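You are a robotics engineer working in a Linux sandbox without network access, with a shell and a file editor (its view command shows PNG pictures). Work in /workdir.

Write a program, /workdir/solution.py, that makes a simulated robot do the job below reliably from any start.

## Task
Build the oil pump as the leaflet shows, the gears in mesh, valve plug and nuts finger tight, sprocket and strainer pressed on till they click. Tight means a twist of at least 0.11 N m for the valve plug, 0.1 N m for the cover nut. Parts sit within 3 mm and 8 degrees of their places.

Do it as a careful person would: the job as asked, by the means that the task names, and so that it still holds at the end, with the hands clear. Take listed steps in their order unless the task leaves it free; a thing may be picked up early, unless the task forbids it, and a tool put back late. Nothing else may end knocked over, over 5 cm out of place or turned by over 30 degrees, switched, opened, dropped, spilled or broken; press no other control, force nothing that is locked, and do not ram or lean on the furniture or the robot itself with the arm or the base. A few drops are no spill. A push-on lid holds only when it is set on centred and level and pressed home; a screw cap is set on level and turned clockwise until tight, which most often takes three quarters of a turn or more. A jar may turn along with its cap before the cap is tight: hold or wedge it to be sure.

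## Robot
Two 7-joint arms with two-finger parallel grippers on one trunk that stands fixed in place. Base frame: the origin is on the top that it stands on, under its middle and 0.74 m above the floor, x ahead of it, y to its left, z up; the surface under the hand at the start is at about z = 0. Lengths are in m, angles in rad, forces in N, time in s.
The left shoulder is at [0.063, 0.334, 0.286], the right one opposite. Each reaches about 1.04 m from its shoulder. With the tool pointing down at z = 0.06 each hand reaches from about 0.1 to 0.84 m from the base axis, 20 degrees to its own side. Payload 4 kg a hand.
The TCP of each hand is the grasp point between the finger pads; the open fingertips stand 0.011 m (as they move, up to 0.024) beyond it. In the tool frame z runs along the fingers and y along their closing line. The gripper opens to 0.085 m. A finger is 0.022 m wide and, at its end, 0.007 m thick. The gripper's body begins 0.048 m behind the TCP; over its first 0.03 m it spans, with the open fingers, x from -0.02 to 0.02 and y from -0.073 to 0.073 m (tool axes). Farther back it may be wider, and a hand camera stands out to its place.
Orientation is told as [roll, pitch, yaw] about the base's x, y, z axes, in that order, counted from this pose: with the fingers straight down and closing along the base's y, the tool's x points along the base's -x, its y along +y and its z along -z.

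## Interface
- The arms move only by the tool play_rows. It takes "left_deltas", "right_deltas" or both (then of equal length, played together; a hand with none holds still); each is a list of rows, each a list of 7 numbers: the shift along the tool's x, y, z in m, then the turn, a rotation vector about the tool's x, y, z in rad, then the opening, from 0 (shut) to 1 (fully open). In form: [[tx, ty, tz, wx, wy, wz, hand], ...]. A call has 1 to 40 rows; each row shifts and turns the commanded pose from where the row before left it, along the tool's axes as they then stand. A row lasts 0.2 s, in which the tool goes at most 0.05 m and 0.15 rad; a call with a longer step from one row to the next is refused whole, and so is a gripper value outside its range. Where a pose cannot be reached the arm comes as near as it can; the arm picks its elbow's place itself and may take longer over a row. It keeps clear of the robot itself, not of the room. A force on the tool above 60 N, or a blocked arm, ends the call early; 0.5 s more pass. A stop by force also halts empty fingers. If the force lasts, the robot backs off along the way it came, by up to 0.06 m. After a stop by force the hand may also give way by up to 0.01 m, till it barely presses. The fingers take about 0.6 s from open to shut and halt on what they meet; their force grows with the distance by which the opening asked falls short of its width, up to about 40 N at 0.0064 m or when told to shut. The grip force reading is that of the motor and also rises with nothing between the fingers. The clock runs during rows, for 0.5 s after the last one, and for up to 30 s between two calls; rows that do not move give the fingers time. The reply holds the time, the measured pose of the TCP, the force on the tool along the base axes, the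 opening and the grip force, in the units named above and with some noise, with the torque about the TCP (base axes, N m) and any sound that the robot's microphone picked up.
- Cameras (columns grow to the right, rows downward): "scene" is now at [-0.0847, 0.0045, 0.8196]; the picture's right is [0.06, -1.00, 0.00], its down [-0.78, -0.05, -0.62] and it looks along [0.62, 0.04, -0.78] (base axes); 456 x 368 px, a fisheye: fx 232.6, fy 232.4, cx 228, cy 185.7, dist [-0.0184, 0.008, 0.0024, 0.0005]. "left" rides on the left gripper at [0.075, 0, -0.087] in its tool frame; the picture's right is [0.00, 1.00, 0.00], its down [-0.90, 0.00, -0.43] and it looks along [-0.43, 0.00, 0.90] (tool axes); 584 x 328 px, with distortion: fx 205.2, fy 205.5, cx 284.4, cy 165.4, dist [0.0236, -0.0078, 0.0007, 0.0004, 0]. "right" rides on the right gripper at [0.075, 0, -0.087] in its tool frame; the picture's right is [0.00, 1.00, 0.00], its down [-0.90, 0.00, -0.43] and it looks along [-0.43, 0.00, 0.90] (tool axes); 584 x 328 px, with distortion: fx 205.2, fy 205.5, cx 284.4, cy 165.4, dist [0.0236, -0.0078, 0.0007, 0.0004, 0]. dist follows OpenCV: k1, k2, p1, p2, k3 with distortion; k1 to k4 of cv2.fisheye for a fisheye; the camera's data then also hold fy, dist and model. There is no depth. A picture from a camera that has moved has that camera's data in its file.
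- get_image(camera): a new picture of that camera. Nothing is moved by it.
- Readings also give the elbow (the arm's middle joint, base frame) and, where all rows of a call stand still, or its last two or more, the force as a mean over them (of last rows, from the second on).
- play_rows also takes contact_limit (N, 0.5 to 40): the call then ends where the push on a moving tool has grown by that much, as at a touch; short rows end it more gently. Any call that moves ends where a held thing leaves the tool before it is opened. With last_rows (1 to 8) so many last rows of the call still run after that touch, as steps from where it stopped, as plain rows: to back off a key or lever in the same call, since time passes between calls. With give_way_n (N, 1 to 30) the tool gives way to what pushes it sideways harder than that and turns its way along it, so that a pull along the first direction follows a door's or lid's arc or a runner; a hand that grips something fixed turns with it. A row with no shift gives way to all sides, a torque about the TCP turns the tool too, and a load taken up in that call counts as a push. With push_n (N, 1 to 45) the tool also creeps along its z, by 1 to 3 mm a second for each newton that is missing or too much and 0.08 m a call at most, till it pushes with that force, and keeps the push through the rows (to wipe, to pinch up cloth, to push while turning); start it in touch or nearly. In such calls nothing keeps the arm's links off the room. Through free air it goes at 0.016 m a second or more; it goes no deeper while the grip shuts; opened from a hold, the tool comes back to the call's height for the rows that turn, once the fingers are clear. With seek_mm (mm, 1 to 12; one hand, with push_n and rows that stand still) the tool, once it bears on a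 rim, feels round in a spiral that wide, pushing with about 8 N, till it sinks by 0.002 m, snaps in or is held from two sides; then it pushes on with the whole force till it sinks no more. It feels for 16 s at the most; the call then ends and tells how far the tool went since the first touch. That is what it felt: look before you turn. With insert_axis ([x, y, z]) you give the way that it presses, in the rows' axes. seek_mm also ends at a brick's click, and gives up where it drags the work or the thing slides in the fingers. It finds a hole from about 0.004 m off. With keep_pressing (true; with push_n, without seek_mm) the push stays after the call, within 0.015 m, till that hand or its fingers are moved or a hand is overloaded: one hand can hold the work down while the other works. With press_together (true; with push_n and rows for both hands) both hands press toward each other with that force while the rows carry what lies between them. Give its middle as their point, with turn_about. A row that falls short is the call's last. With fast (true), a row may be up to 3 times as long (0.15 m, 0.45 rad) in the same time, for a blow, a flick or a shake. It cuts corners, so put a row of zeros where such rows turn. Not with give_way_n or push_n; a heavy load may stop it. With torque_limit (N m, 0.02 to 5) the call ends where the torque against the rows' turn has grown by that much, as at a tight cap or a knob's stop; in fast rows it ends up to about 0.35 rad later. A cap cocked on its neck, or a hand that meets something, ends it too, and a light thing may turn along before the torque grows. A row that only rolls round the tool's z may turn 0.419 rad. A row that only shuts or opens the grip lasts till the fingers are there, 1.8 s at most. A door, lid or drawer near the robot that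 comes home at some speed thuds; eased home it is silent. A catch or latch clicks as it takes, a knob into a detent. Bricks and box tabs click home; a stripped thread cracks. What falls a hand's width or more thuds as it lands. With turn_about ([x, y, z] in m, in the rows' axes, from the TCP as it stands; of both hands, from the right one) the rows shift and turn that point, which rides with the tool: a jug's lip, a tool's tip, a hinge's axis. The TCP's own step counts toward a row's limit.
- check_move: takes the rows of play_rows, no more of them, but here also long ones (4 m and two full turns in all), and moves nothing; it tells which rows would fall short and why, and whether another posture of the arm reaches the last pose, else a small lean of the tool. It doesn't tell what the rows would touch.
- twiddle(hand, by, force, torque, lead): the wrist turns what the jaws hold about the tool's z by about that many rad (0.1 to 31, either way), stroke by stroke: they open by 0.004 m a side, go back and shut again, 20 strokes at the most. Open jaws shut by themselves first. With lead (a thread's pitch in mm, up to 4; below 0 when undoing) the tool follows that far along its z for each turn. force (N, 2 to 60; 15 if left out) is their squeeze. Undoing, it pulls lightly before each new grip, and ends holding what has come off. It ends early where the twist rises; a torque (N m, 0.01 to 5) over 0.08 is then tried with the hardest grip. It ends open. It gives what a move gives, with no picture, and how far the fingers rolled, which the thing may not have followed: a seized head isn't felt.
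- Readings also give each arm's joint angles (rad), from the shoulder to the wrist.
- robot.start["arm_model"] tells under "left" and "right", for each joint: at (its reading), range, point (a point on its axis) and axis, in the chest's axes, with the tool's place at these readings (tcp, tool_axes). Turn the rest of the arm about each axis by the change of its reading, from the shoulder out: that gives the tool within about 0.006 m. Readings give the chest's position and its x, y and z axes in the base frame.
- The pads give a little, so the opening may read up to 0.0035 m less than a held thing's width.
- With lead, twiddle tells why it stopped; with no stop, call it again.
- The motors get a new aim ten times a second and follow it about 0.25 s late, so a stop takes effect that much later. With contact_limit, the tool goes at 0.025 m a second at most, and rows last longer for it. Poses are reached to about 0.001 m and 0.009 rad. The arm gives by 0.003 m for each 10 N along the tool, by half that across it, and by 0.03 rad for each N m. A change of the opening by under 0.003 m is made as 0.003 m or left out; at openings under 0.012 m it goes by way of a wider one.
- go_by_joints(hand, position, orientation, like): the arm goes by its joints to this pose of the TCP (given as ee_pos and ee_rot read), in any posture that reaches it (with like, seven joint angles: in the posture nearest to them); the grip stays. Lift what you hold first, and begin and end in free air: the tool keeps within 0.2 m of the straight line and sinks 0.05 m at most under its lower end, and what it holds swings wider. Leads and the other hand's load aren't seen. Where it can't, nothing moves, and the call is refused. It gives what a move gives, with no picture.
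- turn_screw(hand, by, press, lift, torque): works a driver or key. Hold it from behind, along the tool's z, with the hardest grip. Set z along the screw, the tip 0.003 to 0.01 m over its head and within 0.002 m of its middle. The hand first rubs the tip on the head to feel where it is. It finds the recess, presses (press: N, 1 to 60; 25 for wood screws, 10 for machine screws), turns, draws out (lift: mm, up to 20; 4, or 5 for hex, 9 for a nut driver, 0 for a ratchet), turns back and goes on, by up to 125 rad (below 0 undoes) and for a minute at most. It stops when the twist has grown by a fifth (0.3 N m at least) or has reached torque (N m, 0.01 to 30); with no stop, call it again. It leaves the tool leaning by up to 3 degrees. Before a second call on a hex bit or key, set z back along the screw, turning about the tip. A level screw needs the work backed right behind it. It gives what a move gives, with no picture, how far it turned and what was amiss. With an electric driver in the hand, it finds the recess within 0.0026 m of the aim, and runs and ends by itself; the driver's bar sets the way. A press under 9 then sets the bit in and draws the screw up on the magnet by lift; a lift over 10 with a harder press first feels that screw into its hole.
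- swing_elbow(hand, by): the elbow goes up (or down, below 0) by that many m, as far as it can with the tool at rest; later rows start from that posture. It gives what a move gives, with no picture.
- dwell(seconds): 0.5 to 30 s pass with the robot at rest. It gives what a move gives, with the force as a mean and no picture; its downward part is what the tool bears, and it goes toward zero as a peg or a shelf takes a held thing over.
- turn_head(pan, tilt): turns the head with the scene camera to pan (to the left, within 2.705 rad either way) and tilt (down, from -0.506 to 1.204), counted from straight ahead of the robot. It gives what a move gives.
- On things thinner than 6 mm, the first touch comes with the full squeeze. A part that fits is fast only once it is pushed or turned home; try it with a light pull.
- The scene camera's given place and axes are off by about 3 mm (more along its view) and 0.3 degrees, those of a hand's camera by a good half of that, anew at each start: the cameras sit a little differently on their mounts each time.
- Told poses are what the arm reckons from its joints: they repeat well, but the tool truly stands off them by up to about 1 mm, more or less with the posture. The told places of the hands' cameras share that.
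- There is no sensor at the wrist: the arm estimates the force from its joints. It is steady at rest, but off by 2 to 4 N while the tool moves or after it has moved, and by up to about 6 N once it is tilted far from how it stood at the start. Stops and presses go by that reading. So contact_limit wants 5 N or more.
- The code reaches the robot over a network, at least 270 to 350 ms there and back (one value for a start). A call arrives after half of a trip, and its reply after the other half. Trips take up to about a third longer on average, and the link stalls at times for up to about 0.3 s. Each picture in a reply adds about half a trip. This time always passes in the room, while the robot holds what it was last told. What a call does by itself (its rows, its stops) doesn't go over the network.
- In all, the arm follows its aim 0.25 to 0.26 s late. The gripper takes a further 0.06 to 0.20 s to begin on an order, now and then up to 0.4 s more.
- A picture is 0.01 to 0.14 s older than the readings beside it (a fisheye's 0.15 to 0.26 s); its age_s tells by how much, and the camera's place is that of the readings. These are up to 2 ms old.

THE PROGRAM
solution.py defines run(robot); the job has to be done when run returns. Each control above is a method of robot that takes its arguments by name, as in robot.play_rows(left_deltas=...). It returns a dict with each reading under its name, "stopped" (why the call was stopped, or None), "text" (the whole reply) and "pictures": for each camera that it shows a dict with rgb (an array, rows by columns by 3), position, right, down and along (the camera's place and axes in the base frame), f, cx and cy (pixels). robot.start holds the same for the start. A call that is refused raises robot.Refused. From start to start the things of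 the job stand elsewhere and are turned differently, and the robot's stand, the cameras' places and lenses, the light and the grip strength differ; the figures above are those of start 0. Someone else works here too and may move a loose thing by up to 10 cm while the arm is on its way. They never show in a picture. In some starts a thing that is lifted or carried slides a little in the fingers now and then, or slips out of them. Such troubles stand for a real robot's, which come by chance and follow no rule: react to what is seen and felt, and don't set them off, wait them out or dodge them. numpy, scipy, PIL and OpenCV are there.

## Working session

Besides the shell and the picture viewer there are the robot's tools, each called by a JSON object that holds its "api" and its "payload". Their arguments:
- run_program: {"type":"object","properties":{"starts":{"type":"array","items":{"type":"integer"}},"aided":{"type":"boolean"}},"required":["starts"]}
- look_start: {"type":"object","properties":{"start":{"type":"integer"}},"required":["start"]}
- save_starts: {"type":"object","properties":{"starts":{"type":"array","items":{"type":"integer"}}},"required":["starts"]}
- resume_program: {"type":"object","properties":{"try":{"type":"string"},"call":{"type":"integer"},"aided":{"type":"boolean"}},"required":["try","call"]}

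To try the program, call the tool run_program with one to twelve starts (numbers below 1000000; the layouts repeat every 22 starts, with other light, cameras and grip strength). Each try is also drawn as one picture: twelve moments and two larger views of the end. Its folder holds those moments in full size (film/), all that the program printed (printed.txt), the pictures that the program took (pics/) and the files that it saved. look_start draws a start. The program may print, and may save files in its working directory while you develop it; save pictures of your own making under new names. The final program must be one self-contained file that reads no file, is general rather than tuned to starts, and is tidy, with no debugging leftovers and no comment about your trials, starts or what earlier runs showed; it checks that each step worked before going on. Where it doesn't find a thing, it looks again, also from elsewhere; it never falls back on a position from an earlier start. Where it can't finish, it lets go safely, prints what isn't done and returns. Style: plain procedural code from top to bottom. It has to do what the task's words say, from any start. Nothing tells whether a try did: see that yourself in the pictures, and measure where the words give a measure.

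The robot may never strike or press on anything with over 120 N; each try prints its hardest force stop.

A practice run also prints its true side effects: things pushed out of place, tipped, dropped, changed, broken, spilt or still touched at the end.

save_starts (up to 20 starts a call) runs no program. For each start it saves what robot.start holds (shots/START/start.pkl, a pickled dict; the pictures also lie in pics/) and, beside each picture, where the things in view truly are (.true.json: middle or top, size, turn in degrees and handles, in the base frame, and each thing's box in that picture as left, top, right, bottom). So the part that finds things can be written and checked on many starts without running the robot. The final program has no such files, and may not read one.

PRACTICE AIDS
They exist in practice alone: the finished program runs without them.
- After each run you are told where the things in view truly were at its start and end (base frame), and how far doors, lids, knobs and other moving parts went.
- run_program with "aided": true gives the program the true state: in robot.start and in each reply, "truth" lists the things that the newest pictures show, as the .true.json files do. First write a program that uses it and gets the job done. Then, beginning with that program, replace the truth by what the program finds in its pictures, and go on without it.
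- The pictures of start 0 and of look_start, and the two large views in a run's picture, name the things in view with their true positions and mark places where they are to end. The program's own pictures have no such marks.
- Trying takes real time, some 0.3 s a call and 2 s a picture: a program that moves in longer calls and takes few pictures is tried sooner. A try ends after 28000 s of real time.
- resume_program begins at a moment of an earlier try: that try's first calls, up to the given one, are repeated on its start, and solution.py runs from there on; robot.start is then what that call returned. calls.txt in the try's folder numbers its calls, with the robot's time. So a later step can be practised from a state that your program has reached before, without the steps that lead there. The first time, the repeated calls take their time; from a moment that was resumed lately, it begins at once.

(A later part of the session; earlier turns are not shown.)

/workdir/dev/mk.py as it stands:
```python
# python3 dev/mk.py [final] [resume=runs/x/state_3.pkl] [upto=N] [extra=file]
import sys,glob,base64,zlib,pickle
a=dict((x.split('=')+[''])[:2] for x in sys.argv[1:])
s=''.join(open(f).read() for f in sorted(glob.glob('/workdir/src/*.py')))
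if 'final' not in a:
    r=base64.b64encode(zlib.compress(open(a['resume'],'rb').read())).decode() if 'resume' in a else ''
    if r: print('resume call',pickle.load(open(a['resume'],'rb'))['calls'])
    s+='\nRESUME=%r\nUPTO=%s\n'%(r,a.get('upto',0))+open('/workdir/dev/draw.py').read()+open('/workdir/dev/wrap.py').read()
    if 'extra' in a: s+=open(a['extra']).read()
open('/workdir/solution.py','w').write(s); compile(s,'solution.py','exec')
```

{"api": "run_program", "payload": {"starts": [7,8,13,16,17,18], "aided": true}}

```text
start 7: the program ran to its end; ended at 2606 s after 779 calls; force stops 0; side effects: none; picture: runs/024_start7/film.png
truly, at the start (base frame, m): idler gear middle [0.253, 0.312, 0.012], turned -152.0 degrees; drive gear middle [0.099, 0.134, 0.037], turned -133.0 degrees; relief piston middle [0.354, -0.4, 0.012], turned 50.0 degrees; relief spring middle [0.246, -0.22, 0.022], turned 0.0 degrees; red gasket middle [0.34, 0.122, 0.017], turned -105.0 degrees; pump cover middle [0.32, -0.202, 0.02], turned -103.0 degrees; valve plug middle [0.439, -0.412, 0.011], turned 149.0 degrees; cover nut middle [0.309, -0.489, 0.005], turned -162.0 degrees; cover nut middle [0.421, -0.176, 0.005], turned -67.0 degrees; drive sprocket middle [0.214, -0.413, 0.022], turned -2.0 degrees; pickup strainer middle [0.377, -0.026, 0.016], turned 49.0 degrees; leaflet middle [0.557, -0.05, 0.133], turned -93.0 degrees; gasket rest middle [0.34, 0.122, 0.008], turned -105.0 degrees; cover rest middle [0.329, -0.327, 0.008], turned -90.0 degrees; valve block middle [0.181, -0.421, 0.012], turned -103.0 degrees
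truly, at the end (base frame, m): red gasket middle [0.237, -0.112, 0.053], turned -90.0 degrees; pump cover middle [0.237, -0.112, 0.064], turned -90.0 degrees; valve plug middle [0.237, -0.194, 0.069], turned 92.0 degrees; cover nut middle [0.208, -0.15, 0.068], turned 48.0 degrees; cover nut middle [0.208, -0.074, 0.068], turned 170.0 degrees; cover nut middle [0.266, -0.074, 0.068], turned -97.0 degrees; cover nut middle [0.266, -0.15, 0.068], turned -143.0 degrees; drive sprocket middle [0.237, -0.097, 0.084], turned 15.0 degrees; pickup strainer middle [0.237, -0.02, 0.057], turned 74.0 degrees
clock 2606 cpu 107 calls 779 placed 14 setbacks 4

start 8: the program ran to its end; ended at 1941 s after 621 calls; force stops 0; side effects: none; picture: runs/024_start8/film.png
truly, at the start (base frame, m): idler spindle middle [0.392, -0.188, 0.023], turned 55.0 degrees; idler gear middle [0.196, -0.184, 0.012], turned -149.0 degrees; drive gear middle [0.281, -0.028, 0.03], turned 138.0 degrees; relief piston middle [0.478, -0.372, 0.012], turned -179.0 degrees; relief spring middle [0.204, -0.086, 0.012], turned 160.0 degrees; red gasket middle [0.396, 0.081, 0.017], turned -82.0 degrees; pump cover middle [0.394, -0.073, 0.011], turned -95.0 degrees; valve plug middle [0.397, -0.462, 0.011], turned 52.0 degrees; cover nut middle [0.297, -0.28, 0.015], turned 69.0 degrees; cover nut middle [0.425, -0.54, 0.005], turned 142.0 degrees; drive sprocket middle [0.377, -0.331, 0.01], turned -44.0 degrees; pickup strainer middle [0.181, 0.191, 0.016], turned -88.0 degrees; leaflet middle [0.61, -0.138, 0.133], turned -91.0 degrees; gasket rest middle [0.396, 0.081, 0.008], turned -82.0 degrees; cover rest middle [0.394, -0.394, 0.008], turned -85.0 degrees;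 valve block middle [0.262, -0.427, 0.012], turned -90.0 degrees
truly, at the end (base frame, m): red gasket middle [0.287, -0.162, 0.053], turned -90.0 degrees; pump cover middle [0.287, -0.162, 0.064], turned -90.0 degrees; cover nut middle [0.258, -0.2, 0.068], turned -129.0 degrees; cover nut middle [0.316, -0.124, 0.068], turned -8.0 degrees; cover nut middle [0.258, -0.124, 0.068], turned 112.0 degrees; drive sprocket middle [0.287, -0.146, 0.084], turned -46.0 degrees; pickup strainer middle [0.287, -0.07, 0.057], turned 55.0 degrees
clock 1941 cpu 92 calls 621 placed 14 setbacks 2

start 13: the program ran to its end; ended at 1983 s after 660 calls; force stops 0; side effects: none; picture: runs/024_start13/film.png
truly, at the start (base frame, m): idler gear middle [0.173, 0.1, 0.012], turned -113.0 degrees; drive gear middle [0.185, -0.162, 0.037], turned 12.0 degrees; relief piston middle [0.399, -0.438, 0.012], turned -166.0 degrees; red gasket middle [0.368, 0.093, 0.017], turned -61.0 degrees; pump cover middle [0.437, -0.225, 0.011], turned -97.0 degrees; cover nut middle [0.464, -0.432, 0.005], turned -58.0 degrees; cover nut middle [0.506, -0.463, 0.005], turned 98.0 degrees; cover nut middle [0.468, -0.373, 0.005], turned -120.0 degrees; pickup strainer middle [0.167, -0.057, 0.016], turned 74.0 degrees; cover rest middle [0.379, -0.377, 0.008], turned -90.0 degrees; leaflet middle [0.615, -0.213, 0.133], turned -94.0 degrees; valve block middle [0.244, -0.425, 0.012], turned -92.0 degrees; gasket rest middle [0.368, 0.093, 0.008], turned -61.0 degrees; gear block middle [0.257, 0.103, 0.008], turned -90.0 degrees
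truly, at the end (base frame, m): drive gear middle [0.287, -0.146, 0.054], turned 36.0 degrees; red gasket middle [0.287, -0.162, 0.053], turned -90.0 degrees; pump cover middle [0.287, -0.162, 0.064], turned -90.0 degrees; valve plug middle [0.287, -0.244, 0.069], turned 60.0 degrees; cover nut middle [0.258, -0.124, 0.068], turned 142.0 degrees; cover nut middle [0.258, -0.2, 0.068], turned 112.0 degrees; cover nut middle [0.316, -0.2, 0.068], turned 23.0 degrees; drive sprocket middle [0.287, -0.146, 0.084], turned 135.0 degrees; pickup strainer middle [0.287, -0.07, 0.057], turned 1.0 degrees
clock 1983 cpu 101 calls 660 placed 14 setbacks 1

start 16: the program ran to its end; ended at 2643 s after 943 calls; force stops 0; side effects: none; picture: runs/024_start16/film.png
truly, at the start (base frame, m): idler gear middle [0.301, 0.244, 0.012], turned 0.0 degrees; drive gear middle [0.171, 0.004, 0.037], turned 28.0 degrees; relief piston middle [0.425, -0.192, 0.012], turned -33.0 degrees; red gasket middle [0.423, 0.071, 0.017], turned -106.0 degrees; pump cover middle [0.496, -0.438, 0.011], turned -123.0 degrees; cover nut middle [0.253, -0.268, 0.016], turned 90.0 degrees; cover nut middle [0.293, -0.279, 0.015], turned 159.0 degrees; drive sprocket middle [0.436, -0.244, 0.01], turned 94.0 degrees; pickup strainer middle [0.431, -0.098, 0.016], turned 154.0 degrees; cover rest middle [0.424, -0.36, 0.008], turned -78.0 degrees; valve block middle [0.252, -0.475, 0.012], turned -95.0 degrees; leaflet middle [0.606, -0.127, 0.133], turned -87.0 degrees; gasket rest middle [0.423, 0.071, 0.008], turned -106.0 degrees; gear block middle [0.257, 0.103, 0.008], turned -90.0 degrees
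truly, at the end (base frame, m): red gasket middle [0.287, -0.162, 0.053], turned -90.0 degrees; pump cover middle [0.287, -0.162, 0.064], turned -90.0 degrees; cover nut middle [0.316, -0.2, 0.068], turned 52.0 degrees; cover nut middle [0.258, -0.124, 0.068], turned -9.0 degrees; cover nut middle [0.316, -0.124, 0.068], turned 128.0 degrees; drive sprocket middle [0.287, -0.146, 0.084], turned 71.0 degrees; pickup strainer middle [0.287, -0.07, 0.057], turned -6.0 degrees
clock 2643 cpu 130 calls 943 placed 14 setbacks 5

start 17: the program ran to its end; ended at 594 s after 247 calls; force stops 9, the hardest at 73 N; side effects: pump block left was pushed out of place; pump leaflet is still touched; picture: runs/024_start17/film.png
truly, at the start (base frame, m): idler gear middle [0.206, -0.134, 0.012], turned 179.0 degrees; drive gear middle [0.143, -0.021, 0.037], turned -118.0 degrees; red gasket middle [0.377, 0.059, 0.017], turned -111.0 degrees; pump cover middle [0.448, -0.095, 0.011], turned -47.0 degrees; cover nut middle [0.298, -0.354, 0.017], turned 11.0 degrees; cover nut middle [0.493, -0.452, 0.005], turned 7.0 degrees; cover nut middle [0.405, -0.446, 0.005], turned -75.0 degrees; cover nut middle [0.407, -0.269, 0.005], turned -96.0 degrees; drive sprocket middle [0.314, -0.579, 0.01], turned -121.0 degrees; pickup strainer middle [0.148, 0.231, 0.016], turned 152.0 degrees; leaflet middle [0.628, -0.179, 0.133], turned -92.0 degrees; gasket rest middle [0.377, 0.059, 0.008], turned -111.0 degrees; cover rest middle [0.379, -0.377, 0.008], turned -90.0 degrees; valve block middle [0.27, -0.424, 0.012], turned -90.0 degrees; gear block middle [0.257, 0.103, 0.008], turned -90.0 degrees
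truly, at the end (base frame, m): idler spindle middle [-0.026, 0.056, 0.006], turned -102.0 degrees; idler gear middle [0.206, -0.134, 0.012], turned 179.0 degrees; drive gear middle [0.044, -0.072, 0.018], turned 158.0 degrees; red gasket middle [0.217, -0.001, 0.017], turned -25.0 degrees; pump cover middle [0.448, -0.095, 0.011], turned -47.0 degrees; cover nut middle [0.407, -0.269, 0.005], turned -96.0 degrees; drive sprocket middle [0.314, -0.579, 0.01], turned -121.0 degrees
clock 594 cpu 80 calls 247 placed 0 setbacks 14 Stopped: it went wrong too often. Not done: spindle, idler gear, drive gear, piston, spring, plug, gasket, cover, nut, nut, nut, nut, sprocket, strainer.

start 18: the program ran to its end; ended at 1885 s after 591 calls; force stops 0; side effects: none; picture: runs/024_start18/film.png
truly, at the start (base frame, m): idler gear middle [0.4, -0.143, 0.012], turned 50.0 degrees; drive gear middle [0.434, -0.048, 0.037], turned 87.0 degrees; relief piston middle [0.399, -0.462, 0.012], turned -63.0 degrees; red gasket middle [0.423, 0.039, 0.017], turned -89.0 degrees; pump cover middle [0.408, -0.269, 0.027], turned 52.0 degrees; valve plug middle [0.384, -0.55, 0.011], turned 121.0 degrees; cover nut middle [0.343, -0.407, 0.005], turned 64.0 degrees; pickup strainer middle [0.4, 0.134, 0.016], turned -175.0 degrees; leaflet middle [0.617, -0.21, 0.133], turned -93.0 degrees; gasket rest middle [0.423, 0.039, 0.008], turned -89.0 degrees; valve block middle [0.262, -0.427, 0.012], turned -90.0 degrees; cover rest middle [0.44, -0.268, 0.008], turned -126.0 degrees; gear block middle [0.257, 0.103, 0.008], turned -90.0 degrees
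truly, at the end (base frame, m): pump cover middle [0.287, -0.163, 0.064], turned -90.0 degrees; cover nut middle [0.316, -0.124, 0.068], turned 177.0 degrees; cover nut middle [0.258, -0.124, 0.068], turned -93.0 degrees; cover nut middle [0.258, -0.2, 0.068], turned 177.0 degrees; drive sprocket middle [0.287, -0.147, 0.084], turned -60.0 degrees; pickup strainer middle [0.287, -0.07, 0.057], turned -26.0 degrees
clock 1884 cpu 90 calls 591 placed 14 setbacks 0
```

```bash
cd /workdir; python3 dev/sum.py 024 | cut -c1-1500; grep -h " E[0-9]" runs/024*/log.txt | cut -c1-150 | head
```

```text
024_start13 1982.8s spin:sus@63,h-1.1 | idle:h0.2 | driv:h0.8 | pist:v[0.95 0.79 0. ],h0.0 | spri:v[ 1.06 -0.62 0. ],h0.0 | plug:down,down,!!256 REFUSED go_by_joints it found no way there; nothing moved,h-0.3 | gask:h0.3 | cove:{the cover slipped out of the fingers@351},hunt@351,h-0.6 | nut:h-0.3 | nut:h-0.3 | nut:h-0.5 | nut:down,h0.2 | spro:sus@594,slid@596,SLID@596[-1.3 0.3 -1.4]t0/5,h2.7,press_on@613,snap,h1.5 | stra:snap,h1.1
024_start16 2643.2s spin:h-1.4 | idle:h0.5 | driv:h1.2 | pist:v[1.04 0.78 0. ],h0.0 | spri:v[ 1.05 -0.7 0. ],h0.0 | plug:down,{the plug slipped out of the fingers@250},hunt@251,!!271 .3 y62.9) gap 36.3 F [0.3 0.4 1.1] E45STOP  3 : the arm was blocked (upper arm on something outside) the left upper arm leant on something, up to 17 N,{the hand met something on its way down@271},!!272 y62.3) gap 36.3 F [-0.5 -1.4 -0.8] E45STOP  2 : the arm was blocked (upper arm on something outside) the left upper arm leant on something, up to 23 N,!!273 . play_r l 8r [ 154.5   -0.3 -125.4]  (197.5 24.7 303.2 t129.4 y62.6) gap 36.3 F [-1.   0.5 -0.8] E82 the left upper arm leant on something, up to 8 N,down,down,SLID@321[ 0.3 1. -0. ]t100/95,!!329 REFUSED go_by_joints it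 found no way there; nothing moved,thud,{the plug slipped out of the fingers@351},hunt@351,tight-74@371,{the plug slipped out of the fingers@378},hunt@379,tight-17@385,tight-32@395,down,tight-61@412,down,!!440 REFUSED go_by_joints it found no way there; nothing moved,h-0.4 | gask:h-0.2 | cove:h-0.8 | nut:h-0.6 | nut:down,thud,{the nut slipped out of the fingers@645},down,h-0.8 | nut:down,h-0.6 | nut:down,h-0.5 | spro:feel,snap,h1.3 | stra:snap,h0.6
024_start17 593.8s {the spindle is no longer where it was seen@55},{the fingers met something beside the spindle@72},SLID@93[-384.2 490.4 0.9]t0/30,{the hand met something on its way down@97},down,sus@99,{the spindle slipped out of the fingers@102},hunt@102,{the right arm was stopped on its way@123},{the spindle isn't where it was@132},!!137  y-241.4) gap 82.3 F [ 3.7 -4.   9.8] STOP  6 : the arm was blocked (upper arm on something outside) the left upper arm leant on something, up to 16 N,!!139  STOP stopped : the force on the tool passed its limit at 69 N (the readings are from after the stop) the left upper arm leant on something, up to 7 N,{the spindle isn't where it was@141},hunt@141,!!142  y-212.2) gap 85.9 F [-0.3  0.1  3.3] STOP  4 : the arm was blocked (upper arm on something outside) the left upper arm leant on something, up to 17 N,!!144  STOP stopped : the force on the tool passed its limit at 73 N (the readings are from after the stop) the left upper arm leant on something, up to 6 N,!!147 . go_by_ l   (179.3 134.9 153.8 t151.4 y-269.9) gap 85.6 F [-1.8 -0.1 -0.5]  the left upper arm leant on something, up to 7 N,{the hand met something on its way down@183},{the hand met something on its way down@198},{the spindle isn't where it was@209},{the spindle isn't where it was@219},!!220 5.5] STOP  4 : the force on the tool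 passed its limit at 60 N (the readings are from after the stop) the left upper arm leant on something, up to 10 N,{the spindle isn't where it was@227
024_start18 1884.5s spin:h-1.2 | idle:h0.2 | driv:h0.8 | pist:v[0.99 0.77 0. ],h0.0 | spri:v[ 0.9 -0.41 0. ],h0.0 | plug:h-0.7 | gask:h-0.1 | cove:h-1.3 | nut:h-1.0 | nut:h-0.9 | nut:down,h-1.1 | nut:tight-18@453,tight-37@458,down,h-0.1 | spro:snap,h0.5 | stra:snap,h0.8
024_start7 2605.9s spin:h-0.2 | idle:h0.3 | driv:h0.3 | pist:v[0.99 0.79 0. ],h0.0 | spri:v[ 0.81 -0.1 0. ],h0.0 | plug:down,h-1.6,hold_by_flats@267,h-1.0,hold_by_flats@282,h-1.1,hold_by_flats@297,screw_off@301,tight-18@306,h2.5,{the plug isn't home@313},h2.3,hold_by_flats@318,h-1.1 | gask:h-0.9 | cove:h-1.8,press_on@400,h-1.7 | nut:h-0.9,hold_by_flats@458,h-1.0,hold_by_flats@473,h-0.8,hold_by_flats@488,screw_off@492,h2.4,{the nut isn't home@504},h2.3,hold_by_flats@510,h-0.5 | nut:h-0.9 | nut:h-0.1 | nut:h-1.1 | spro:snap,h-0.3,press_on@684,h-0.5 | stra:thud,{the strainer slipped out of the fingers@720},hunt@720,{the strainer is no longer where it was seen@739},snap,h0.7
024_start8 1940.9s spin:h-0.5 | idle:h-0.1 | driv:h0.9 | pist:v[1.02 0.76 0. ],h0.0 | spri:{the spring is no longer where it was seen@180},{the spring isn't where it was@190},v[ 1.1 -0.53 0. ],h0.0 | plug:h-0.8 | gask:h-0.8 | cove:h-1.7 | nut:h-0.2 | nut:h-0.7 | nut:!!407 REFUSED go_by_joints it found no way there; nothing moved,down,h-0.6 | nut:down,h-0.7 | spro:snap,h0.4 | stra:tight-71@593,tight-47@603,snap,h0.4
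 271  557.9        . play_r l 4r [-73.4   0.   59.3] {'contact_limit': 10} (197.9 20.3 98.3 t129.3 y62.9) gap 36.3 F [0.3 0.4 1.1] E45STOP  3 : the ar
 272  559.1    . play_r l 2r [ -0.   0. -30.]  (196.7 24.4 104.4 t129.1 y62.3) gap 36.3 F [-0.5 -1.4 -0.8] E45STOP  2 : the arm was blocked (upper arm
 273  561.7        . play_r l 8r [ 154.5   -0.3 -125.4]  (197.5 24.7 303.2 t129.4 y62.6) gap 36.3 F [-1.   0.5 -0.8] E82 the left upper arm leant on s
 565 1830.8       . play_r l 3r [-21.7   8.5  46.3] {'contact_limit': 10} (388.0 181.5 77.7 t153.2 y-267.9) gap 62.0 F [-1.7 -3.1  1.2] E91 
 567 1832.7       . play_r l 1r [-0.2  0.1 15.2]  (390.7 175.1 64.3 t153.6 y-268.2) gap 62.0 F [-1.  -3.1  1.5] E91 
 447 1284.3       . play_r l 9r [  -0.     0.  -204.3]  (149.9 75.4 304.5 t179.9 y-0.2) gap 26.5 F [0.1 1.6 0.3] E76 
 516 1574.8       . play_r l 9r [  -0.     0.  -204.3]  (159.9 76.1 304.3 t179.8 y0.1) gap 26.7 F [-0.2  0.4  0.7] E78 
```

```bash
cd /workdir; grep -E "found|mount" runs/024_start17/log.txt | cut -c1-330; awk '$1<=46' runs/024_start17/log.txt | grep -E "sweep|STOP|turn_h" | cut -c1-200; ls runs/024_start17/ov | head -5
```

```text
  43  104.8      found column(0.0 0.0 0.0 t0.0 y0.0) s0.00
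  43  104.8      found column(60.0 332.0 0.0 t0.0 y0.0) s0.00
  43  104.8      found column(60.0 -332.0 0.0 t0.0 y0.0) s0.00
  43  104.8      found pump(286.2 -162.2 0.0 t0.0 y-90.2) s0.40
  43  104.8      found leaflet(609.4 -131.3 134.0 t60.0 y-2.3) s0.37
  43  104.8      found gear block(256.2 103.3 0.0 t0.0 y90.0) s0.74
  43  104.8      found valve block(268.2 -424.2 0.0 t0.0 y90.1) s0.63
  43  104.8      found rest(377.4 -377.1 0.0 t0.0 y89.8) s0.50
  43  104.8      found rest(375.6 58.6 0.0 t0.0 y65.9) s0.27
  43  104.8      found spindle(530.0 -375.6 16.2 t84.3 y0.6) s0.51
  43  104.8      found idler gear(205.1 -133.9 0.0 t0.0 y18.6) s0.65
  43  104.8      found drive gear(142.9 -20.9 0.0 t0.0 y1.1) s0.51
  43  104.8      found piston(82.8 -221.7 -1.0 t0.0 y-27.6) s0.66
  43  104.8      found spring(164.0 -408.8 -0.5 t0.0 y-18.8) s0.48
  43  104.8      found plug(81.3 -423.1 -0.5 t0.0 y29.0) s0.56
  43  104.8      found gasket(376.3 58.3 15.8 t0.2 y68.5) s0.68
  43  104.8      found cover(447.4 -95.5 -1.9 t0.4 y-46.7) s0.53
  43  104.8      found nut(405.7 -269.8 0.0 t0.0 y22.8) s0.65
  43  104.8      found nut(403.5 -445.7 -0.0 t0.0 y26.6) s0.53
  43  104.8      found nut(297.1 -354.1 12.6 t0.0 y69.1) s0.52
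  43  104.8      found nut(491.0 -451.0 0.0 t0.0 y3.3) s0.48
  43  104.8      found sprocket(312.6 -577.6 0.0 t0.0 y14.3) s0.53
  43  104.8      found strainer(134.4 208.0 7.4 t71.0 y-15.6) s0.59
  43  104.8      mount {'left': array([ 0.0013,  0.0004,  0.002 , -0.0019, -0.0009, -0.0009]), 'right': array([ 0.0008,  0.0023, -0.0049, -0.0015,  0.0019, -0.0005])} {'low': array([-0.055, -0.74 ]), 'high': array([0.7324, 0.44  ])}
   3   17.3     . turn_h r  {'pan': -0.327, 'tilt': 1.0} (502.3 -330.4 771.5 t127.9 y-180.2) gap 85.2 F [-0.4 -1.8 -0.5]  
   5   18.6   > sweep 0.3000
  30   60.9   < sweep = <12> [1.2s]
0050_inspect.jpg
0065_inspect.jpg
0084_inspect.jpg
0093_grip_spindle.jpg
0101_grip_spindle.jpg
```

View /workdir/runs/024_start17/film/00_0s.png

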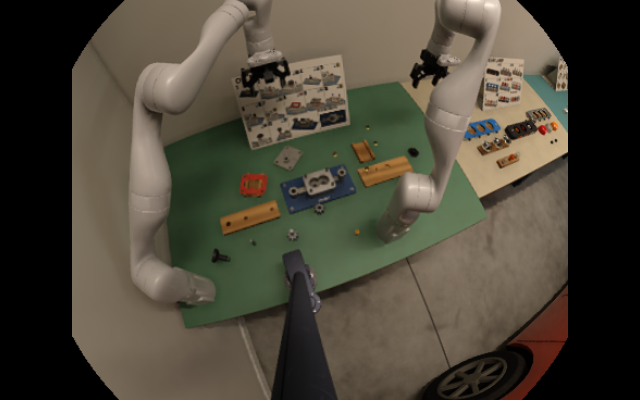

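```bash
cd /workdir && python3 dev/mk.py && wc -l src/*.py && ls runs | tail -30
```

```text
   91 src/00_head.py
   74 src/10_shapes.py
  112 src/20_models.py
   56 src/25_arm.py
  193 src/30_vision.py
  235 src/35_find.py
  222 src/40_motion.py
  133 src/45_look.py
  186 src/50_grasp.py
  459 src/60_build.py
 1761 total
017_start5
018_start0
018_start5
018_start7
019_start1
019_start3
019_start4
019_start5
020_start1
021_start1
021_start15
021_start2
021_start6
022_start14
022_start15
022_start2
022_start6
022_start8
023_start0
023_start10
023_start11
023_start12
023_start7
023_start9
024_start13
024_start16
024_start17
024_start18
024_start7
024_start8
```

```bash
cd /workdir && cat src/00_head.py src/10_shapes.py src/20_models.py
```

```text
"""Builds the oil pump as its leaflet shows.

Every thing on the bench has a simple solid model that is fitted to the edges and colours in the hand cameras'
pictures. Poses are 4 x 4 matrices in the base frame, lengths are in m unless a table says mm.
"""
import functools
import itertools

import cv2
import numpy as np
from scipy import ndimage
from scipy.spatial import cKDTree
from scipy.spatial.transform import Rotation

HANDS = ('left', 'right')
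UP = np.array([0.0, 0.0, 1.0])
bot = {}
bench = {}
things = []


class Setback(Exception):
    """A step went wrong, and can be tried again."""


class Stuck(Exception):
    """The job can't be taken further."""


def of_kind(*kinds):
    return [thing for thing in things if thing['kind'] in kinds]


def others_than(*left_out):
    return [thing for thing in things if not any(thing is out for out in left_out) and thing['pose'] is not None]


def middle_of(thing):
    return spot(thing['pose'], model_of(thing['kind'])['middle'])


# ---------------------------------------------------------------- poses

def unit(v):
    return v / np.maximum(np.linalg.norm(v, axis=-1, keepdims=True), 1e-12)


def turned(vector):
    vector = np.asarray(vector, float)
    pose = np.tile(np.eye(4), vector.shape[:-1] + (1, 1))
    pose[..., :3, :3] = Rotation.from_rotvec(vector.reshape(-1, 3)).as_matrix().reshape(vector.shape + (3,))
    return pose


def about_y(angle):
    return turned(np.multiply.outer(angle, [0, 1, 0]))


def about_z(angle):
    return turned(np.multiply.outer(angle, UP))


def every(degrees, first=0):
    return np.radians(np.arange(first, 360, degrees))


def shift(vector):
    vector = np.asarray(vector, float)
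    pose = np.tile(np.eye(4), vector.shape[:-1] + (1, 1))
    pose[..., :3, 3] = vector
    return pose


def inverse(pose):
    return np.linalg.inv(pose)


def carry(pose, points):
    return points @ pose[..., :3, :3].swapaxes(-1, -2) + pose[..., None, :3, 3]


def spot(pose, point):
    return pose[..., :3, :3] @ np.asarray(point, float) + pose[..., :3, 3]


def turn_of(pose):
    return Rotation.from_matrix(pose[..., :3, :3]).as_rotvec()


def tilt_of(pose):
    return np.arccos(np.clip(pose[..., 2, 2], -1, 1))


# ---------------------------------------------------------------- shapes of the things (mm)

def circle(diameter, x=0.0, y=0.0, corners=48):
    a = np.arange(corners) * 2 * np.pi / corners
    return np.stack([x + diameter / 2 * np.cos(a), y + diameter / 2 * np.sin(a)], 1)


def hexagon(across_flats, x=0.0, y=0.0):
    return circle(across_flats / np.cos(np.pi / 6), x, y, 6)


def slab(length, width, corner=0.1, x=0.0, y=0.0):
    a = np.linspace(0, np.pi / 2, 7 if corner > 1 else 2)
    arcs = []
    for k, (sx, sy) in enumerate(((1, 1), (-1, 1), (-1, -1), (1, -1))):
        arcs.append(np.stack([x + sx * (length / 2 - corner) + corner * np.cos(a + k * np.pi / 2),
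                              y + sy * (width / 2 - corner) + corner * np.sin(a + k * np.pi / 2)], 1))
    return np.concatenate(arcs)


def toothed(teeth, flank):
    """Outline of a wheel; flank lists (radius, half thickness) from a tooth's root to its tip."""
    r, half = np.array(flank, float).T
    r, a = np.r_[r, r[::-1]], np.r_[-np.arcsin(half / r), np.arcsin(half / r)[::-1]]
    a = (a + np.arange(teeth)[:, None] * 2 * np.pi / teeth).ravel()
    return np.tile(r, teeth)[:, None] * np.stack([np.cos(a), np.sin(a)], 1)


def solid(outline, low, high, colour, foot=1.0):
    """An outline drawn up from low to high, scaled by foot at its low end; colour None cuts a hole."""
    return dict(outline=outline, low=low, high=high, colour=colour, foot=foot)


# How surely each material shows as each colour label.
LOOKS = {None: {}, 'steel': dict(grey=1, black=0.7), 'mirror': dict(grey=1, black=1, dim=0.6), 'black': dict(black=1, grey=0.6, dim=0.3),
         'plate': dict(plate=1), 'blue': dict(blue=1, plate=0.2), 'wood': dict(wood=1), 'brass': dict(brass=1), 'red': dict(red=1),
         'paper': dict(grey=1, black=1, plate=1, blue=1, wood=1, brass=1, red=1, dim=1)}
STUDS = [(sx * 38.0, sy * 29.0) for sx in (-1, 1) for sy in (-1, 1)]
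AXLE = 15.5
INLET, VALVE = -92.0, 82.0
GEAR = toothed(9, [(11.2, 2.3), (14.2, 2.45), (16.5, 1.7), (18.4, 0.6)])
SHAPES = {
    'pump': (1, [solid(slab(250, 124, 8, -4), 0, 10, 'plate'), solid(slab(91, 73, 7), 10, 48, 'steel'),
                 solid(slab(97.5, 79.5, 9), 48, 52.5, 'steel'), solid(slab(160, 20, 0.1, -5), 10, 31, 'steel'),
                 solid(circle(30, INLET), 10, 41, 'steel'), solid(circle(28, VALVE), 10, 67, 'steel')]
             + [solid(circle(7.6, *s), 52.5, 70.5, 'steel') for s in STUDS]
             + [solid(hexagon(10, sx * 111 - 4, sy * 48), 10, 16, 'steel') for sx in (-1, 1) for sy in (-1, 1)]
             + [solid(circle(39.6, s * AXLE), 28.5, 52.5, None) for s in (-1, 1)]
             + [solid(circle(12.2, s * AXLE), 14, 28.5, None) for s in (-1, 1)]
             + [solid(circle(16.4, INLET), 20, 41, None), solid(circle(15, VALVE), 14, 67, None)]),
    'spindle': (48, [solid(circle(11.8), 0.5, 44.3, 'mirror')]),
    'idler gear': (9, [solid(GEAR, 0, 24, 'mirror'), solid(circle(12.6), 0, 24, None)]),
    'drive gear': (9, [solid(circle(11.8), 0, 11.5, 'mirror'), solid(GEAR, 11.5, 35.5, 'mirror'), solid(circle(11.8), 35.5, 73.5, 'mirror')]),
    'piston': (48, [solid(circle(13.8), 1, 19.5, 'brass'), solid(circle(6.5), 19.5, 24, 'brass')]),
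    'spring': (48, [solid(circle(12.4), 0.5, 23.5, 'blue'), solid(circle(8.6), 0.5, 23.5, None)]),
    'plug': (6, [solid(circle(13.8), 0.5, 8.5, 'brass'), solid(circle(22.5), 8.5, 10, 'brass'), solid(hexagon(18.5), 10, 21.3, 'brass')]),
    'gasket': (2, [solid(slab(98, 80, 9), 0, 2, 'red')] + [solid(circle(8.6, *s), 0, 2, None) for s in STUDS]
               + [solid(circle(40.4, s * AXLE), 0, 2, None) for s in (-1, 1)]),
    'cover': (1, [solid(slab(97.5, 79.5, 9), 0, 9.5, 'steel'), solid(circle(26, -AXLE), 9.5, 21.5, 'steel'),
                  solid(circle(18, AXLE), 9.5, 13.5, 'steel'), solid(circle(12.7, -AXLE), 0, 21.5, None)]
              + [solid(circle(9.5, *s), 0, 9.5, None) for s in STUDS]),
    'nut': (6, [solid(circle(16.6), 0, 2.5, 'brass'), solid(hexagon(12.9), 2.5, 10, 'brass'), solid(circle(8.5), 0, 10, None)]),
    'sprocket': (16, [solid(toothed(16, [(20.5, 3.2), (24.8, 0.5)]), 2.5, 7, 'black'), solid(circle(23.8), 0, 19, 'black')]),
    'strainer': (48, [solid(circle(15.8), 0, 11.3, 'black'), solid(circle(21), 11.3, 13, 'black'), solid(circle(17.4), 13, 37, 'black'),
                      solid(circle(47.8), 37, 47.5, 'black', 0.38), solid(circle(47.8), 47.5, 57.8, 'black')]),
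    'gear block': (1, [solid(slab(210, 64, 3), 0, 16, 'wood')] + [solid(circle(d, x), 2, 16, None) for d, x in ((13.5, -84), (13.5, 12), (18.5, 79))]),
    'valve block': (1, [solid(slab(210, 76, 3), 0, 12, 'wood'), solid(circle(5.5, 37, -14), 12, 24, 'wood')]
                    + [solid(circle(d, x, -14), 4, 12, None) for d, x in ((19.5, -10), (15.5, 85))]),
    'column': (48, [solid(circle(102), 0, 330, 'paper')]),
    'leaflet': (2, [solid(slab(297, 420), 0, 2, 'paper')]),
    'rest': (2, [solid(slab(66, 92), 0, 5.5, 'wood')] + [solid(slab(10, 92, 0.1, s * 26), 5.5, 16.3, 'wood') for s in (-1, 1)]),
}


def filled(model, grid, points):
    cell = ((points - model['corner']) / model['cell']).astype(np.int32)
    return grid[tuple(np.clip(cell[..., i], 0, grid.shape[i] - 1) for i in range(3))]


def solid_edges(piece, spacing):
    """Samples along a solid's rims and upright edges, with the normals of the two faces that meet there."""
    top = np.c_[piece['outline'], np.full(len(piece['outline']), piece['high'])] / 1000
    low = np.c_[piece['outline'] * piece['foot'], np.full(len(top), piece['low'])] / 1000
    ahead = np.roll(top, -1, 0) - top
    side = unit(np.cross(ahead, top - low)) * (1 if piece['colour'] else -1)
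    length = np.linalg.norm(ahead, axis=1)
    run = np.r_[0, np.cumsum(length)]
    s = np.arange(spacing / 2, run[-1], spacing)
    i = np.searchsorted(run, s) - 1
    share = ((s - run[i]) / length[i])[:, None]
    rows = []
    for rim, cap in ((low, -UP), (top, UP)):
        points = rim[i] + share * (np.roll(rim, -1, 0) - rim)[i]
        rows.append(np.stack([points, unit(ahead)[i], side[i], np.tile(cap, (len(i), 1))], 1))
    height = (piece['high'] - piece['low']) / 1000
    for z in np.arange(spacing / 2, height, spacing) / height:
        rows.append(np.stack([low + z * (top - low), unit(top - low), side, np.roll(side, 1, 0)], 1))
    return np.concatenate(rows)


@functools.cache
def model_of(kind):
    """Voxels, surface points and edge samples of a kind of thing, in its own frame (m)."""
    fold, pieces = SHAPES[kind]
    reach = np.concatenate([p['outline'] for p in pieces])
    low = np.r_[reach.min(0), min(p['low'] for p in pieces)] / 1000
    high = np.r_[reach.max(0), max(p['high'] for p in pieces)] / 1000
    size = np.linalg.norm(high - low)
    cell = 0.0005 if size < 0.14 else 0.001
    corner = low - 3 * cell
    grid = np.zeros(np.round((high - corner) / cell).astype(int)[[2, 0, 1]] + 3, np.uint8)
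    for piece in pieces:
        paint = list(LOOKS).index(piece['colour'])
        z0, z1 = (round((piece[end] / 1000 - corner[2]) / cell) for end in ('low', 'high'))
        for z in range(z0, z1):
            scale = 1 + (piece['foot'] - 1) * (z1 - z - 0.5) / (z1 - z0)
            outline = ((piece['outline'] * scale / 1000 - corner[:2]) / cell - 0.5)[:, ::-1]
            cv2.fillPoly(grid[z], [np.round(outline * 16).astype(np.int32)], paint, shift=4)
    body = grid.transpose(1, 2, 0) > 0
    core = ndimage.binary_erosion(body)
    model = dict(kind=kind, fold=fold, corner=corner, cell=cell, size=size, middle=(low + high) / 2, height=high[2],
                 core=core, body=body, outlines={})
    edges = [solid_edges(p, np.clip(size / 60, 0.0007, 0.002)) for p in pieces]
    owner = np.concatenate([np.full(len(e), k) for k, e in enumerate(edges)])
    edges = np.concatenate(edges)
    point, tangent, first, second = edges.transpose(1, 0, 2)
    blunt = (first * second).sum(1) > 0.9
    wings = [np.where(blunt[:, None], first, np.cross(tangent, first)), np.cross(tangent, second)]
    quarters = np.stack([a * wings[0] + b * wings[1] for a in (-1, 1) for b in (-1, 1)], 1)
    inside = filled(model, body, point[:, None] + 1.6 * cell * quarters)
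    count = inside.sum(1)
    outward = (quarters * np.where(inside, -1, 1)[..., None]).sum(1)
    for normal in (first, second):
        normal *= np.sign((normal * outward).sum(1))[:, None]
    real = np.where(blunt, count == 2, count % 2 == 1)
    model['edges'], model['owner'], model['hollow'] = edges[real], owner[real], count[real] == 3
    skin = (np.argwhere(body & ~core) + 0.5) * cell + corner
    outer_first = skin[np.argsort(-np.linalg.norm(skin - model['middle'], axis=1))]
    for name, points, spacing in (('skin', skin, 2 * cell), ('hull', outer_first, 0.003)):
        model[name] = points[np.unique(np.floor((points - corner) / spacing) @ [1, 1e3, 1e6], return_index=True)[1]]
    paints = filled(model, grid.transpose(1, 2, 0), model['skin'])
    model['skins'] = {list(LOOKS)[paint]: model['skin'][paints == paint] for paint in np.unique(paints)}
    bulk = (2 * np.argwhere(body[::2, ::2, ::2]) + 0.5) * cell + corner
    model['balance'], model['bulk'] = bulk.mean(0), bulk[np.random.default_rng(0).integers(len(bulk), size=400)]
    return model


def in_sight(model, points, eye):
    steps = np.arange(3 * model['cell'], min(model['size'], 0.13), 1.7 * model['cell'])
    rays = points[:, None] + unit(eye - points)[:, None] * steps[:, None]
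    return ~filled(model, model['core'], rays).any(1)


def visible_edges(model, eye, count):
    """So many edge samples seen from eye: rows of point, tangent, weight and sample number."""
    point, tangent, first, second = model['edges'].transpose(1, 0, 2)
    facing = [((eye - point) * normal).sum(1) > 0 for normal in (first, second)]
    contour = (facing[0] != facing[1]) & ~model['hollow']
    crease = facing[0] & facing[1] & ((first * second).sum(1) < 0.6)
    length = np.linalg.norm(np.cross(tangent, unit(eye - point)), axis=1)
    keep = np.flatnonzero((contour | crease) & (length > 0.15))
    keep = keep[np.random.default_rng(0).permutation(len(keep))[:3 * count]]
    keep = np.resize(np.r_[keep[in_sight(model, point[keep], eye)], keep[:1]], count)
    weight = np.where(contour[keep], 1.0, 0.6) * length[keep]
    return np.c_[point[keep], tangent[keep], weight, keep].astype(np.float32)


def outlines_for(model, eyes, count):
    """Edge samples for many eye positions; those for like directions are worked out once."""
    pitch = 2 * np.pi / model['fold']
    spin = np.round(np.arctan2(eyes[:, 1], eyes[:, 0]) / pitch) * pitch
    spin = about_z(spin)[:, :3, :3].astype(np.float32)
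    offset = np.einsum('hij,hi->hj', spin, eyes) - model['middle']
    fine = 6 if count < 100 else 16
    keys = np.c_[np.round(unit(offset) * fine), np.round(np.log(np.linalg.norm(offset, axis=1)) * fine / 4)].astype(int)
    rows = []
    for key in map(tuple, keys.tolist()):
        if (key, count) not in model['outlines']:
            eye = model['middle'] + unit(np.array(key[:3], float)) * np.exp(key[3] * 4 / fine)
            model['outlines'][key, count] = visible_edges(model, eye, count)
        rows.append(model['outlines'][key, count])
    rows = np.array(rows)
    back = spin.transpose(0, 2, 1)
    return rows[..., :3] @ back, rows[..., 3:6] @ back, rows[..., 6]
```

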